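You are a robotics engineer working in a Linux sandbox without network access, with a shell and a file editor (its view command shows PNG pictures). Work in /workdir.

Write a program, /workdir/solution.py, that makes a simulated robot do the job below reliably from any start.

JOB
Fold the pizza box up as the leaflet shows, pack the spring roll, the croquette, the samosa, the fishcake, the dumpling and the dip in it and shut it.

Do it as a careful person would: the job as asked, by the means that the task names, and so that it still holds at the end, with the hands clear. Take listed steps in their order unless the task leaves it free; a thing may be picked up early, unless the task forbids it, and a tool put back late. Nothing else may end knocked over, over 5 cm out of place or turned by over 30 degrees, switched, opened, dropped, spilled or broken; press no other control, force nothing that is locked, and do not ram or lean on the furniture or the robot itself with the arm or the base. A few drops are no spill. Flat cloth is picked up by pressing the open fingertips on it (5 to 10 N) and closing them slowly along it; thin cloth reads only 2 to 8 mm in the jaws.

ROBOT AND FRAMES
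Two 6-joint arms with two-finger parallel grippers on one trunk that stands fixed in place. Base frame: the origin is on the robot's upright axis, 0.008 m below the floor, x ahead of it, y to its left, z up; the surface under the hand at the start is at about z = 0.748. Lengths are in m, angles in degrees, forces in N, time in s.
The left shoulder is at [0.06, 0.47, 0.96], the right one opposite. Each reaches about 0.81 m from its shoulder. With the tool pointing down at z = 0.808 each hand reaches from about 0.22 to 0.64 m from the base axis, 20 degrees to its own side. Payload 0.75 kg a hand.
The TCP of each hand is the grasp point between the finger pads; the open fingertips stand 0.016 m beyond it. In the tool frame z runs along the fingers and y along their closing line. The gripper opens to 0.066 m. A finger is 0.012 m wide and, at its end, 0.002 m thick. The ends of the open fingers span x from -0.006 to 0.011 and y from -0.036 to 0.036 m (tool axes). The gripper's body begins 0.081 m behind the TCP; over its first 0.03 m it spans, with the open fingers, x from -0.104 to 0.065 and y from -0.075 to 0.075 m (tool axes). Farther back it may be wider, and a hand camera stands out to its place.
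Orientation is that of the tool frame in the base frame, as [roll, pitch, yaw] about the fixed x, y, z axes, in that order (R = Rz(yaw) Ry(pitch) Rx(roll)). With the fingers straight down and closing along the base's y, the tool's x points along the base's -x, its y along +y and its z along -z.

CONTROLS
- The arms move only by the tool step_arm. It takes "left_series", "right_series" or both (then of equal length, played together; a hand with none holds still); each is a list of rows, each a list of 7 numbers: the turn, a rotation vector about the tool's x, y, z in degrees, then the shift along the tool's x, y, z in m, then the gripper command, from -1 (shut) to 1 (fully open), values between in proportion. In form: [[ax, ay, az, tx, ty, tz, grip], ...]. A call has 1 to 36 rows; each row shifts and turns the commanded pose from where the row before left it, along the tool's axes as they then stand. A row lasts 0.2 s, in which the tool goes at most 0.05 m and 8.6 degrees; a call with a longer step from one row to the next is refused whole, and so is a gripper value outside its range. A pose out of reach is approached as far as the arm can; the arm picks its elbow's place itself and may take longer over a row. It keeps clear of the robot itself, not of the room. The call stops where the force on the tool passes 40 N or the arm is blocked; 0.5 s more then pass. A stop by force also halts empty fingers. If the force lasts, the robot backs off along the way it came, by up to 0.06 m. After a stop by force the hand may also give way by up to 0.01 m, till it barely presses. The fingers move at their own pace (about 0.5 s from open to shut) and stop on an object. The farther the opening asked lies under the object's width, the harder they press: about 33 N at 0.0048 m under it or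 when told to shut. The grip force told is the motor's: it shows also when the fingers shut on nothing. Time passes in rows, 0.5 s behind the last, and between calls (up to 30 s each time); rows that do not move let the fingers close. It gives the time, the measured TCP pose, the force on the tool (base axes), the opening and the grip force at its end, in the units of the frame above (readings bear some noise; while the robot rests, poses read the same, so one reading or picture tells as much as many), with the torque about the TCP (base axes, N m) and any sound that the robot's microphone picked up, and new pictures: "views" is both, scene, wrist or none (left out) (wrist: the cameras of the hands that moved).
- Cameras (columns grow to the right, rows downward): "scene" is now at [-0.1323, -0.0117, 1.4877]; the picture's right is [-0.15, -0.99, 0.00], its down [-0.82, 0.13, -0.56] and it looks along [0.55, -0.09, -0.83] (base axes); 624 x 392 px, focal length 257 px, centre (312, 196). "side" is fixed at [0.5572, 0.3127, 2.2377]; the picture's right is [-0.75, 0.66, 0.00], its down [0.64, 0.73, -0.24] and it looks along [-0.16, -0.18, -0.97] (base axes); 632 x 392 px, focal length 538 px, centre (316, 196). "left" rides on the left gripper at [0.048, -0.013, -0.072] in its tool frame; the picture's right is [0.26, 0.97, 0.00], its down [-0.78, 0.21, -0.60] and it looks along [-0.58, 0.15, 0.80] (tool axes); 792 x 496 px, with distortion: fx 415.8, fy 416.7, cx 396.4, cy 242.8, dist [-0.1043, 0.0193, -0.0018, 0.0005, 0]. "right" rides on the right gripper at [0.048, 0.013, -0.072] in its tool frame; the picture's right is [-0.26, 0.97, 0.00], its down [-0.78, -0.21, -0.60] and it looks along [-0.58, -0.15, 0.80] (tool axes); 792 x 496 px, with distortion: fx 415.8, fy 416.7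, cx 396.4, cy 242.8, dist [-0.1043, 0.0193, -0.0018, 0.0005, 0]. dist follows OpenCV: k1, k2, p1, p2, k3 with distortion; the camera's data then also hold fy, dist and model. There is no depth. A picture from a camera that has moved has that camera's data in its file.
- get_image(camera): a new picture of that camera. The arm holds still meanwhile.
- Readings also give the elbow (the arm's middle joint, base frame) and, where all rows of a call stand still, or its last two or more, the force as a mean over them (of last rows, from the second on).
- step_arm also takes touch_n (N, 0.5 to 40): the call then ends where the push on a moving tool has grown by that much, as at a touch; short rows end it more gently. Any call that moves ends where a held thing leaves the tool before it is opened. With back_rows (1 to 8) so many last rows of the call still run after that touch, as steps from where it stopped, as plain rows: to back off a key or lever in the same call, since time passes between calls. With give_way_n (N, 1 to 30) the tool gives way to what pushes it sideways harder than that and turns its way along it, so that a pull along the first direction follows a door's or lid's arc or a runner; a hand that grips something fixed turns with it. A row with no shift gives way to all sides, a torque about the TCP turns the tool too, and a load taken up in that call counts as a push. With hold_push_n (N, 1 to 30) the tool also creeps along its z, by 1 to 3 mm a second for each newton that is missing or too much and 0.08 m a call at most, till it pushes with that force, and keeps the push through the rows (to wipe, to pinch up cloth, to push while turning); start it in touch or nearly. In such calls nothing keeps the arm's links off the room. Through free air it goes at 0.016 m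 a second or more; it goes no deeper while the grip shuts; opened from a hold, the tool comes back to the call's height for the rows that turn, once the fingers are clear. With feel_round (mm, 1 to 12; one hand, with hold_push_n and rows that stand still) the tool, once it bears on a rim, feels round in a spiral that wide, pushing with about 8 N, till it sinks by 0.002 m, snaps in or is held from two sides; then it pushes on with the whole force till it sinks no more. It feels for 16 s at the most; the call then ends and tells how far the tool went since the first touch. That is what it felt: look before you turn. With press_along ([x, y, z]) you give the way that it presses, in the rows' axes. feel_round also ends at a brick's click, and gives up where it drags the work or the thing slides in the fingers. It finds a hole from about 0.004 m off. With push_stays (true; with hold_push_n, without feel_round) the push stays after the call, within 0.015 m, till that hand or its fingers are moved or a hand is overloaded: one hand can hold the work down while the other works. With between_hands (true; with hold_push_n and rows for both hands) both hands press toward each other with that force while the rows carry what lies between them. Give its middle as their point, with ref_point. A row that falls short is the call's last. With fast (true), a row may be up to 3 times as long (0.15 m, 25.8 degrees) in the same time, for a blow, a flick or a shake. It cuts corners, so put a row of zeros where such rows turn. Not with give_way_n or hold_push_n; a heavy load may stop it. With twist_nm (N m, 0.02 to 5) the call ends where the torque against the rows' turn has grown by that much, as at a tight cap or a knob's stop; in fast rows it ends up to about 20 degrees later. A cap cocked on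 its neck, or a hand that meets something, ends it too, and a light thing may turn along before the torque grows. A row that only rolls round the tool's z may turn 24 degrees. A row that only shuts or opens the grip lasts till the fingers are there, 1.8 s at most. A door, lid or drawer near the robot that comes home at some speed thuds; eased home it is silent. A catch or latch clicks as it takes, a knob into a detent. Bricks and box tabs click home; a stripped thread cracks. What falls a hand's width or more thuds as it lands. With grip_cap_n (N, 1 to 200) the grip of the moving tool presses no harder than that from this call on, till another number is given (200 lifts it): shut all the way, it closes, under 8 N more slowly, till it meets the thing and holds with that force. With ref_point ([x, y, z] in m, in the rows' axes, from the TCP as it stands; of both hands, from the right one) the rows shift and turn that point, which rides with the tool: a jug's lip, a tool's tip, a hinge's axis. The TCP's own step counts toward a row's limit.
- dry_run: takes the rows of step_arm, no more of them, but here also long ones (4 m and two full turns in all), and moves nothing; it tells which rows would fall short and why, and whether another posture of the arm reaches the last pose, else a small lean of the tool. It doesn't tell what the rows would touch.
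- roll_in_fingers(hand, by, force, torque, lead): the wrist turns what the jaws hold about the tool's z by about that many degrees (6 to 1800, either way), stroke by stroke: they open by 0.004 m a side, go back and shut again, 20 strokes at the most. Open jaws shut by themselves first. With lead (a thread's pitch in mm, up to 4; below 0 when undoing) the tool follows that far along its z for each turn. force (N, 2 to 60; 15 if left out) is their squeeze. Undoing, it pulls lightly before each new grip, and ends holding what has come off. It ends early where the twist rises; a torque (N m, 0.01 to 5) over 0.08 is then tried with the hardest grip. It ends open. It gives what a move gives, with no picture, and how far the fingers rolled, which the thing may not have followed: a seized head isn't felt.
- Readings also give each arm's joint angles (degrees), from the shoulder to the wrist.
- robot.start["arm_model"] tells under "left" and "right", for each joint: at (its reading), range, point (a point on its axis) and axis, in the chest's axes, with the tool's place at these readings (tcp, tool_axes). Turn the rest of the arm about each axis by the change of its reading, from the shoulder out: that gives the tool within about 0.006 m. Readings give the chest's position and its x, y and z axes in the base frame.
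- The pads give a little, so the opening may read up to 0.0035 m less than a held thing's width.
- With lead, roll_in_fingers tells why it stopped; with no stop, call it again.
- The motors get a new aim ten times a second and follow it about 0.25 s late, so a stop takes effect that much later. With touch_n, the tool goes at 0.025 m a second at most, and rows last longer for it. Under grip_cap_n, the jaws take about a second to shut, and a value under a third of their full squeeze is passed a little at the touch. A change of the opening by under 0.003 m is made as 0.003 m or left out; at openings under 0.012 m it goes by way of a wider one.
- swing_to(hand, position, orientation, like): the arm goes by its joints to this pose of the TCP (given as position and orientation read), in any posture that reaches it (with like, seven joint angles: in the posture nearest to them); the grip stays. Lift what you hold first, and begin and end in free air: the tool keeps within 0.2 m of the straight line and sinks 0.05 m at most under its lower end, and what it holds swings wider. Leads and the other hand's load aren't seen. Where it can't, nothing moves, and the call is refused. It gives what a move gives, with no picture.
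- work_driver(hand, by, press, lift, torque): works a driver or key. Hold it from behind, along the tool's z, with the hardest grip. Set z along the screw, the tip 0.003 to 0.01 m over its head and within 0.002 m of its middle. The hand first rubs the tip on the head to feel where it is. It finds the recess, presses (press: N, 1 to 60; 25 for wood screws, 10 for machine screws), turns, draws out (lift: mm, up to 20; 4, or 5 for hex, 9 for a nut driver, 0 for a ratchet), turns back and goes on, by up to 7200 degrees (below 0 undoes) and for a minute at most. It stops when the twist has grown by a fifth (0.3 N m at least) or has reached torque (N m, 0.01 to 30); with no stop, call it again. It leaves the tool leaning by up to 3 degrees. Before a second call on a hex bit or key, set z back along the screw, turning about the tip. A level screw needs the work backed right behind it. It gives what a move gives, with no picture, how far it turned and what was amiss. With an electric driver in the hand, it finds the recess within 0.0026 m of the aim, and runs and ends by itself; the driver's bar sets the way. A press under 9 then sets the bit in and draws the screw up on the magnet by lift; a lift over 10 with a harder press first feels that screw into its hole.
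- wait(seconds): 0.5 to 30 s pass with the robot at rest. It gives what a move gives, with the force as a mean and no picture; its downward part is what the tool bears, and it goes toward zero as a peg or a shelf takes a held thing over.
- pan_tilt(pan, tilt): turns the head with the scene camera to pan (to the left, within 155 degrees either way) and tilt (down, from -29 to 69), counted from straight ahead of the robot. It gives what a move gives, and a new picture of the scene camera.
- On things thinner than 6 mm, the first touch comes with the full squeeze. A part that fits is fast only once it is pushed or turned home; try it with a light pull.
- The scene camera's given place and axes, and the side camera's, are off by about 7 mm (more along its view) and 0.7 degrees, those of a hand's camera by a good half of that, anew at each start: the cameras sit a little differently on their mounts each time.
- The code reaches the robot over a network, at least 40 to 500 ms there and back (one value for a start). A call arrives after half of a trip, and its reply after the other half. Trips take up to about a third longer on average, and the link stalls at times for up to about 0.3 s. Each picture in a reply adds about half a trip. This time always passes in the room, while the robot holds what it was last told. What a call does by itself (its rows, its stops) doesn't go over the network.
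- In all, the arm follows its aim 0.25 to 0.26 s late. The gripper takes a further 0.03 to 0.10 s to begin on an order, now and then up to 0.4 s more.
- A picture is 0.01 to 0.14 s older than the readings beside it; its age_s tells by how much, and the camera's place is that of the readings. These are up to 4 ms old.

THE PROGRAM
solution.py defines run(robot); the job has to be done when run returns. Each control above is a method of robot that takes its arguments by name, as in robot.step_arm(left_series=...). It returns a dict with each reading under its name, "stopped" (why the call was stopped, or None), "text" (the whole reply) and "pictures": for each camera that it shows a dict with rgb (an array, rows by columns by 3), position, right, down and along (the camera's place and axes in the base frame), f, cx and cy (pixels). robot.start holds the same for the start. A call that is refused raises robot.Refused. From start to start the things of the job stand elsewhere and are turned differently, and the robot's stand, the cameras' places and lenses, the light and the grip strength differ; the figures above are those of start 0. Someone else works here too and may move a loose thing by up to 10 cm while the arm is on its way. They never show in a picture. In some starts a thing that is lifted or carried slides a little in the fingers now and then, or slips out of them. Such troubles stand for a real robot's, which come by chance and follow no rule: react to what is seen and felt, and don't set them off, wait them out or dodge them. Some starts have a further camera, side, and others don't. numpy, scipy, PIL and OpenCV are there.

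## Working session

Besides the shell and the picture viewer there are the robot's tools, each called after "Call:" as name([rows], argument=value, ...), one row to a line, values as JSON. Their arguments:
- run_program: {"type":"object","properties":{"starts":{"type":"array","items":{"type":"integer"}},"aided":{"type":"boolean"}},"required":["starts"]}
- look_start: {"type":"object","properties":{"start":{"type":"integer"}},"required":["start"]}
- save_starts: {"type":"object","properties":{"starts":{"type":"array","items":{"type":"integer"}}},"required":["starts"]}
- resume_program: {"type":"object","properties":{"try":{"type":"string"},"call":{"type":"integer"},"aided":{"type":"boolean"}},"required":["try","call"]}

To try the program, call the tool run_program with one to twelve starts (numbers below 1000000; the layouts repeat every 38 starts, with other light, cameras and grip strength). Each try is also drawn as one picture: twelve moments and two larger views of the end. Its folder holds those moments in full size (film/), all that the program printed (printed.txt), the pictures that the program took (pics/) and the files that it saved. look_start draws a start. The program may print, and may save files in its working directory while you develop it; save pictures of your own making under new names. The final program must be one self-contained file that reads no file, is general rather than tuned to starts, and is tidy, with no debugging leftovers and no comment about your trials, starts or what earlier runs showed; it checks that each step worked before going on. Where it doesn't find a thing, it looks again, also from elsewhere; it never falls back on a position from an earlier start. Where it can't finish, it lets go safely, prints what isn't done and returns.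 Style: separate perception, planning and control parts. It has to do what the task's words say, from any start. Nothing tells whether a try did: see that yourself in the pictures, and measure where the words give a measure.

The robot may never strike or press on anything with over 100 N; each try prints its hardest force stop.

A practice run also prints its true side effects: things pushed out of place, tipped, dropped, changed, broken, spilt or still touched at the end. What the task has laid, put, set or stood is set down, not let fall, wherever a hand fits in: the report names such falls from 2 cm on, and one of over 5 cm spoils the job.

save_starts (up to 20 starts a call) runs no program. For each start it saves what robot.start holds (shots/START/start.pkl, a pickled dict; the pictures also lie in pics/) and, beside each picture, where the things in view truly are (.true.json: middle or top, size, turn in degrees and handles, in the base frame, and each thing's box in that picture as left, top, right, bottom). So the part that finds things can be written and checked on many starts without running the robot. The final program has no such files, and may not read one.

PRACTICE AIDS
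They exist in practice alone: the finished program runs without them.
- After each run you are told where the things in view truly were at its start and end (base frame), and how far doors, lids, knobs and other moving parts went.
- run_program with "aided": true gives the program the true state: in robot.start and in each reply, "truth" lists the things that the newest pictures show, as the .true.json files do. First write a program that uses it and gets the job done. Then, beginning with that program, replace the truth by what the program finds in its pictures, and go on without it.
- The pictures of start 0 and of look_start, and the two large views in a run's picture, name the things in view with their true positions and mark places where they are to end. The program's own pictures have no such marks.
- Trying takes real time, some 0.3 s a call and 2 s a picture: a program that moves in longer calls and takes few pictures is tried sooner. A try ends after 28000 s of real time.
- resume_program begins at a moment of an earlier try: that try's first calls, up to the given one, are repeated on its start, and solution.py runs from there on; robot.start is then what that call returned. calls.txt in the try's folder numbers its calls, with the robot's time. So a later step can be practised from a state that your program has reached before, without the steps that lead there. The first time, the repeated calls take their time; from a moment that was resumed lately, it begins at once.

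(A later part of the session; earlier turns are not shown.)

View /tmp/m.png

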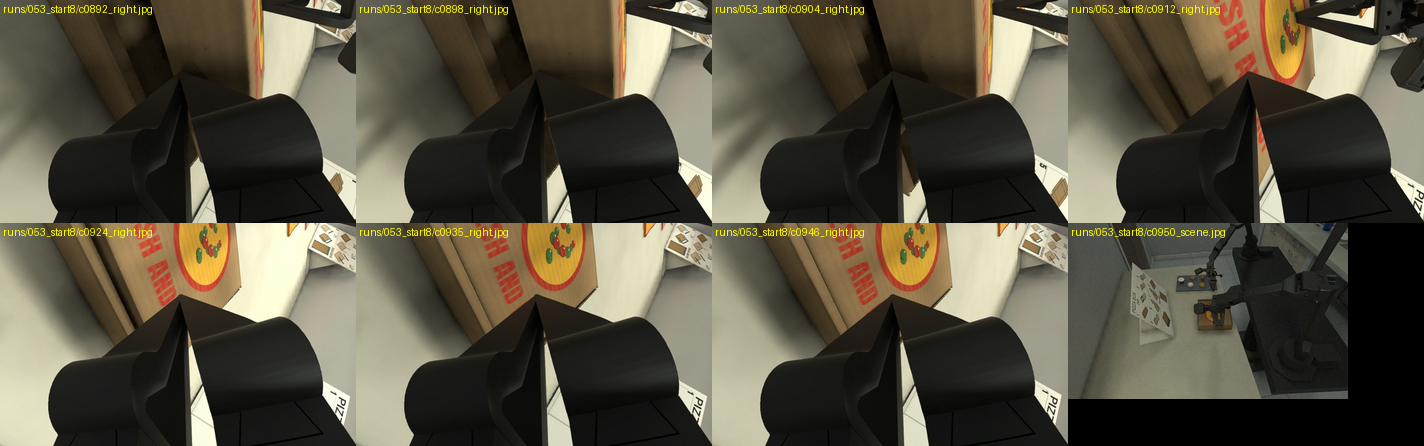

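```bash
cd /workdir; ls; ls src dev; wc -l src/* dev/*; cat mk.sh out.sh
```

```text
__pycache__
calls.py
dev
mk.sh
mont.py
out.sh
pics
runs
shots
solution.py
src
start0
summ.py
dev:
avg.png
base0.py
cal.pkl
camlib.py
e1.py
e10.py
e11.py
e12.py
e13.py
e14.py
e15.py
e16.py
e17.py
e18.py
e19.py
e2.py
e20.py
e21.py
e22.py
e23.py
e24.py
e25.py
e26.py
e27.py
e28.py
e29.py
e3.py
e30.py
e31.py
e32.py
e33.py
e34.py
e4.py
e5.py
e6.py
e7.py
e8.py
e9.py
fit0.py
fit1.py
fit2.py
fric.py
geo.py
ident.py
ident2.py
ident3.py
ident4.py
ident5.py
ident6.py
lay.py
orthos.py
tips.py
tips2.py

src:
a_geom.py
b_box.py
e_arm.py
x_quick.py
z_dev.py
    121 src/a_geom.py
     78 src/b_box.py
    125 src/e_arm.py
    233 src/x_quick.py
     45 src/z_dev.py
   4959 dev/avg.png
     52 dev/base0.py
   4703 dev/cal.pkl
     17 dev/camlib.py
     25 dev/e1.py
     17 dev/e10.py
     23 dev/e11.py
     26 dev/e12.py
     16 dev/e13.py
     26 dev/e14.py
     15 dev/e15.py
     21 dev/e16.py
      6 dev/e17.py
      8 dev/e18.py
      4 dev/e19.py
     27 dev/e2.py
      2 dev/e20.py
      5 dev/e21.py
     14 dev/e22.py
      7 dev/e23.py
      9 dev/e24.py
     21 dev/e25.py
      4 dev/e26.py
      4 dev/e27.py
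      4 dev/e28.py
     14 dev/e29.py
     23 dev/e3.py
     20 dev/e30.py
      4 dev/e31.py
     16 dev/e32.py
      9 dev/e33.py
     31 dev/e34.py
     15 dev/e4.py
     24 dev/e5.py
     17 dev/e6.py
     20 dev/e7.py
     21 dev/e8.py
     20 dev/e9.py
     60 dev/fit0.py
     15 dev/fit1.py
     26 dev/fit2.py
     25 dev/fric.py
     41 dev/geo.py
     40 dev/ident.py
     29 dev/ident2.py
      6 dev/ident3.py
     15 dev/ident4.py
     15 dev/ident5.py
      8 dev/ident6.py
     27 dev/lay.py
     13 dev/orthos.py
     14 dev/tips.py
     37 dev/tips2.py
  11222 total
#!/bin/bash
# mk.sh experiment.py [checkpoint.pkl]
cd /workdir
(cat src/a_geom.py src/b_box.py src/e_arm.py src/x_quick.py src/z_dev.py $1; if [ -n "$2" ]; then echo "RESUME='/workdir/$2'"; else echo "RESUME=None"; fi) > solution.py
python3 -m py_compile solution.py
#!/bin/bash
cd /workdir; cat $(ls -d runs/* | tail -1)/out.txt | sed 's/  */ /g; s/\[ /[/g'
```

```bash
cd /workdir; cat src/a_geom.py src/b_box.py
```

```text
import re
from collections import namedtuple

import cv2
import numpy as np
from scipy.ndimage import map_coordinates
from scipy.optimize import least_squares
from scipy.spatial.transform import Rotation

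# ---------------------------------------------------------------------------
# Geometry
# ---------------------------------------------------------------------------

X, Y, Z = np.eye(3)
HANDS = ("left", "right")


def unit(v):
    v = np.asarray(v, float)
    return v / np.maximum(np.linalg.norm(v, axis=-1, keepdims=True), 1e-12)


def turn(axis, degrees):
    """Rotation matrix about a unit axis."""
    return cv2.Rodrigues(np.radians(degrees) * np.asarray(axis, float))[0]


def turn_vector(rotation):
    """Rotation vector of a matrix, in degrees."""
    return Rotation.from_matrix(rotation).as_rotvec(degrees=True)


def pose(position=(0, 0, 0), rotation=np.eye(3)):
    result = np.eye(4)
    result[:3, :3], result[:3, 3] = rotation, position
    return result


def inverse(frame):
    return pose(-frame[:3, :3].T @ frame[:3, 3], frame[:3, :3].T)


def apply(frame, points):
    return np.asarray(points, float) @ frame[:3, :3].T + frame[:3, 3]


def small_pose(v):
    """Pose from a rotation vector (radians) and a shift."""
    return pose(v[3:6], cv2.Rodrigues(np.array(v[:3], float))[0])


def flat_pose(x, y, z, yaw):
    return pose((x, y, z), turn(Z, yaw))


def yaw_of(frame):
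    return np.degrees(np.arctan2(frame[1, 0], frame[0, 0]))


def axes(z, x):
    """Rotation with the given z axis whose x axis lies nearest to the given one."""
    z = unit(z)
    x = unit(x - z * np.dot(x, z))
    return np.column_stack([x, np.cross(z, x), z])


def blend(a, b, share):
    rotation = turn_vector(a[:3, :3].T @ b[:3, :3])
    return pose(a[:3, 3] + share * (b[:3, 3] - a[:3, 3]), a[:3, :3] @ turn(rotation, share))


def between(a, b, shift, degrees):
    """Poses after a up to b, no farther apart than the given shift and turn."""
    count = max(np.linalg.norm(b[:3, 3] - a[:3, 3]) / shift,
                np.linalg.norm(turn_vector(a[:3, :3].T @ b[:3, :3])) / degrees, 1)
    count = int(np.ceil(count))
    return [blend(a, b, (i + 1) / count) for i in range(count)]


# ---------------------------------------------------------------------------
# Arm model
# ---------------------------------------------------------------------------

SHOULDER = {"left": np.array([0.06, 0.47, 0.96]), "right": np.array([0.06, -0.47, 0.96])}
JOINT_SIGN = {"left": np.array([-1, 1, 1, -1, 1, -1]), "right": np.ones(6)}
JOINT_RANGE = np.array([[-175, 175], [-104, 70], [2, 178], [-175, 175], [-105, 126], [-175, 175]])
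UPPER_ARM, FOREARM, WRIST_TO_TCP = np.array([0.0595, 0, 0.3]), 0.3, 0.1997
FULL_GAP = 0.066
TIP = pose((0.0027, 0, 0.016))  # middle of the fingertips in the tool frame


def arm_chain(side, q):
    """Elbow, wrist and fingertip pose at joint angles q (degrees)."""
    waist = turn(Z, q[0])
    elbow = SHOULDER[side] + waist @ turn(Y, q[1]) @ UPPER_ARM
    forearm = waist @ turn(Y, q[1] + q[2])
    wrist = elbow + FOREARM * forearm[:, 2]
    tool = forearm @ turn(Z, q[3]) @ turn(Y, q[4]) @ turn(Z, q[5])
    return elbow, wrist, pose(wrist + WRIST_TO_TCP * tool[:, 2], tool) @ TIP


def forward(side, q):
    return arm_chain(side, q)[2]


def joints_for(side, tip):
    """Elbow-up joint angles for a fingertip pose, or None if it is out of reach."""
    wrist = apply(tip, -TIP[:3, 3] - WRIST_TO_TCP * Z) - SHOULDER[side]
    upper, crook = np.linalg.norm(UPPER_ARM), np.arctan2(UPPER_ARM[0], UPPER_ARM[2])
    cosine = (wrist @ wrist - upper ** 2 - FOREARM ** 2) / (2 * upper * FOREARM)
    if abs(cosine) > 1:
        return None
    bend = np.arccos(cosine)
    lean = np.arctan2(np.hypot(*wrist[:2]), wrist[2])
    lean -= np.arctan2(FOREARM * np.sin(bend), upper + FOREARM * cosine)
    q = np.degrees([np.arctan2(wrist[1], wrist[0]), lean - crook, bend + crook])
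    m = (turn(Z, q[0]) @ turn(Y, q[1] + q[2])).T @ tip[:3, :3]
    hand = [np.arctan2(m[1, 2], m[0, 2]), np.arccos(np.clip(m[2, 2], -1, 1)), np.arctan2(m[2, 1], -m[2, 0])]
    return np.r_[q, np.degrees(hand)]



# ---------------------------------------------------------------------------
# Box model
# ---------------------------------------------------------------------------
# The box frame lies in the middle of the floor panel, half way through the card,
# with y toward the lid. Outlines are given as on the flat blank.

CARD = 0.003
Panel = namedtuple("Panel", "parent crease outward width outline")


def box_panels():
    def mirrored(half):
        return half + [(-x, y) for x, y in reversed(half)]

    def add(name, parent, crease, outward, outline):
        corners = np.array([(x, y, 0) for x, y in outline])
        if np.cross(corners, np.roll(corners, -1, 0))[:, 2].sum() < 0:
            corners = corners[::-1]
        crease = np.array([*crease, 0])
        panels[name] = Panel(parent, crease, outward, ((corners - crease) @ outward).max(), corners)

    panels = {}
    add("floor", None, (0, 0), X, mirrored([(0.1015, -0.1067), (0.1015, 0.1066)]))
    add("front wall", "floor", (0, -0.1067), -Y, mirrored([(0.103, -0.1067), (0.103, -0.1578)]))
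    add("wall top", "front wall", (0, -0.1578), -Y, mirrored([(0.103, -0.1578), (0.0985, -0.1644)]))
    add("inner wall", "wall top", (0, -0.1644), -Y, mirrored([(0.0985, -0.1644), (0.0965, -0.2127)]))
    add("back wall", "floor", (0, 0.1066), Y, mirrored([(0.102, 0.1066), (0.102, 0.158)]))
    add("lid", "back wall", (0, 0.158), Y, mirrored([(0.0965, 0.158), (0.0965, 0.36)]))
    add("lid flap", "lid", (0, 0.36), Y, mirrored([(0.093, 0.36), (0.083, 0.403)]))
    for name, s in ("near", -1), ("far", 1):
        def sided(outline):
            return [(s * x, y) for x, y in outline]

        add(f"{name} side", "floor", (s * 0.1015, 0), s * X,
            sided([(0.1015, -0.1032), (0.1529, -0.1032), (0.1529, 0.1032), (0.1015, 0.1032)]))
        for end, e, tip in ("front", -1, 0.162), ("back", 1, 0.1605):
            add(f"{name} {end} ear", f"{name} side", (s * 0.1285, e * 0.1032), e * Y,
                sided([(0.1055, e * 0.1032), (0.1515, e * 0.1032), (0.1515, e * (tip - 0.02)),
                       (0.142, e * tip), (0.1055, e * tip)]))
        add(f"{name} wing", "lid", (s * 0.0965, 0.273), s * X,
            sided([(0.0965, 0.163), (0.104, 0.1645), (0.113, 0.1695), (0.122, 0.178), (0.132, 0.193),
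                   (0.141, 0.21), (0.141, 0.337), (0.0965, 0.3535)]))
    return panels


PANELS = box_panels()


def fold_axis(name):
    return np.cross(PANELS[name].outward, Z)


class Box:
    """Where the box is and how far each crease is folded (degrees)."""

    def __init__(self, frame, angles=None):
        self.frame = frame
        self.angles = {name: 0.0 for name in PANELS} | (angles or {})

    def folded(self, angles):
        return Box(self.frame, self.angles | angles)

    def placed(self, frame):
        return Box(frame, self.angles)

    def panel_frame(self, name):
        """Takes a panel's points from the flat blank to the base frame."""
        panel = PANELS[name]
        if panel.parent is None:
            return self.frame
        fold = pose(panel.crease, turn(fold_axis(name), self.angles[name])) @ pose(-panel.crease)
        return self.panel_frame(panel.parent) @ fold

    def crease_frame(self, name, angle):
        """Frame in the middle of a crease: x runs out along the panel folded by the angle, z is its inner face."""
        panel = PANELS[name]
        return self.folded({name: angle}).panel_frame(name) @ pose(panel.crease, axes(Z, panel.outward))
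```

```bash
cd /workdir; cat src/e_arm.py
```

```text
# ---------------------------------------------------------------------------
# Control: one arm
# ---------------------------------------------------------------------------

JOINT_STIFFNESS = np.array([80, 220, 200, 80, 100, 20])  # N m a radian
MOST_ROWS = 36


class Setback(Exception):
    """A step could not be done."""


class Arm:
    """Moves the true fingertips of one soft arm, allowing for sag, friction and wanted forces."""

    def __init__(self, robot, side):
        self.robot, self.side, self.reply = robot, side, robot.start
        self.offsets = np.zeros(6)  # true joint angles less the read ones
        self.trim = np.zeros(6)  # what is left of the following error, learnt on the way
        self.heading = np.zeros(6)  # the way each joint last turned, from -1 to 1
        self.force, self.force_point = np.zeros(3), np.zeros(3)
        self.gap = FULL_GAP
        self.goal = self.read_joints()
        lifted = forward(side, self.goal + self.give(self.goal)[0]) @ inverse(TIP)
        if np.linalg.norm(turn_vector(turn(Y, 180) @ lifted[:3, :3])) < 3:
            lifted[:3, :3] = turn(Y, 180)
        self.command = lifted

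    def reading(self, name):
        return np.asarray(self.reply[f"{self.side}_{name}"], float)

    def read_joints(self):
        return np.delete(self.reading("joint angles"), 2) * JOINT_SIGN[self.side]

    @property
    def aim(self):
        return forward(self.side, self.goal + self.offsets)

    @property
    def tip(self):
        q = self.read_joints()
        tip = forward(self.side, q + self.offsets)
        tip[:3, 3] += self.reading("position") - (forward(self.side, q) @ inverse(TIP))[:3, 3]
        return tip

    def give(self, q):
        """Lead that each joint needs against the arm's weight and against its friction."""
        elbow, wrist, tip = arm_chain(self.side, q)
        weight = 8.7 * elbow + 8.9 * wrist + 2.9 * tip[:3, 3] - 20.5 * SHOULDER[self.side]
        load = weight @ turn(Z, q[0])[:, 0]
        return np.array([0, 0.4 - 0.24 * load, -0.3, 0, 0, 0]), np.array([0.33, 0.11 * load, 0.42, 0.05, 0.07, 0.3])

    def rows_to(self, q, force, gap):
        """Rows that bring the read joint angles to q while the fingertips exert the force."""
        self.heading = np.clip(self.heading + (q - self.goal) / 0.25, -1, 1)
        self.goal = q
        sag, friction = self.give(q)
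        lead = friction * self.heading
        if force.any():
            point = apply(forward(self.side, q), self.force_point)
            slopes = [apply(forward(self.side, q + step), self.force_point) - point for step in np.eye(6) / 100]
            push = np.degrees(np.array(slopes) @ force / np.radians(0.01) / JOINT_STIFFNESS)
            lead = push + np.where(lead * push < 0, lead * np.exp(-(push / friction) ** 2), lead)
        rows = []
        target = forward(self.side, q + sag + lead + self.trim) @ inverse(TIP)
        for step in between(self.command, target, 0.049, 8.5):
            change, self.command = inverse(self.command) @ step, step
            rows.append([*turn_vector(change[:3, :3]).tolist(), *change[:3, 3].tolist(), 2 * gap / FULL_GAP - 1])
        return rows

    def follow(self, path, gap=None, push=None, at=None, loaded=False, **options):
        """Goes through true joint angles; the push (N, base axes) is built up on the way."""
        if gap is not None:
            self.gap = float(np.clip(gap, 0, FULL_GAP))
        if at is not None:
            self.force_point = np.asarray(at, float)
        forces = np.linspace(self.force, self.force if push is None else push * np.ones(3), len(path) + 1)[1:]
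        steps = list(zip(path, forces))
        while steps:
            rows, sources = [], []
            for i, (q, self.force) in enumerate(steps):
                rows += self.rows_to(q - self.offsets, self.force, self.gap)
                sources += [i] * (len(rows) - len(sources))
                if len(rows) > MOST_ROWS - 4:
                    break
            self.reply = self.robot.step_arm(**{f"{self.side}_series": rows}, **options)
            trouble = [text for name, text in self.reply.items() if "out of reach" in name] or [self.reply["stopped"]]
            if not trouble[0]:
                steps = steps[sources[-1] + 1:]
                continue
            self.take_stock()
            if "left the tool" not in trouble[0] or loaded:
                self.force = np.zeros(3)
                raise Setback(f"the {self.side} arm was held up: {trouble[0]}")
            steps = steps[sources[min(int(re.search(r"row (\d+)", trouble[0])[1]), len(rows)) - 1]:]

    def take_stock(self):
        """After a stop the robot commands the pose that it measures."""
        self.goal = self.read_joints()
        self.command = forward(self.side, self.goal) @ inverse(TIP)
        self.trim = np.zeros(6)

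    def move(self, *poses, shift=0.02, degrees=5, **options):
        """Goes straight from pose to pose."""
        path, last = [], self.aim
        for target in poses:
            path += [joints_for(self.side, step) for step in between(last, target, shift, degrees)]
            last = target
        if any(q is None for q in path):
            raise Setback(f"a pose is out of the {self.side} arm's reach")
        self.follow(path, **options)

    def stay(self, rows=2, **options):
        self.follow([self.goal + self.offsets] * rows, **options)

    def settle(self, within=0.001):
        """Takes up the following error in free air."""
        for _ in range(4):
            if np.linalg.norm(self.tip[:3, 3] - self.aim[:3, 3]) < within:
                return
            lag = self.goal - self.read_joints()
            self.trim += lag * [0.8, 0.8, 0.8, 0.5, 0.5, 0.5]
            self.heading = np.clip(self.heading + lag / 0.15, -1, 1)
            self.stay(1)
```

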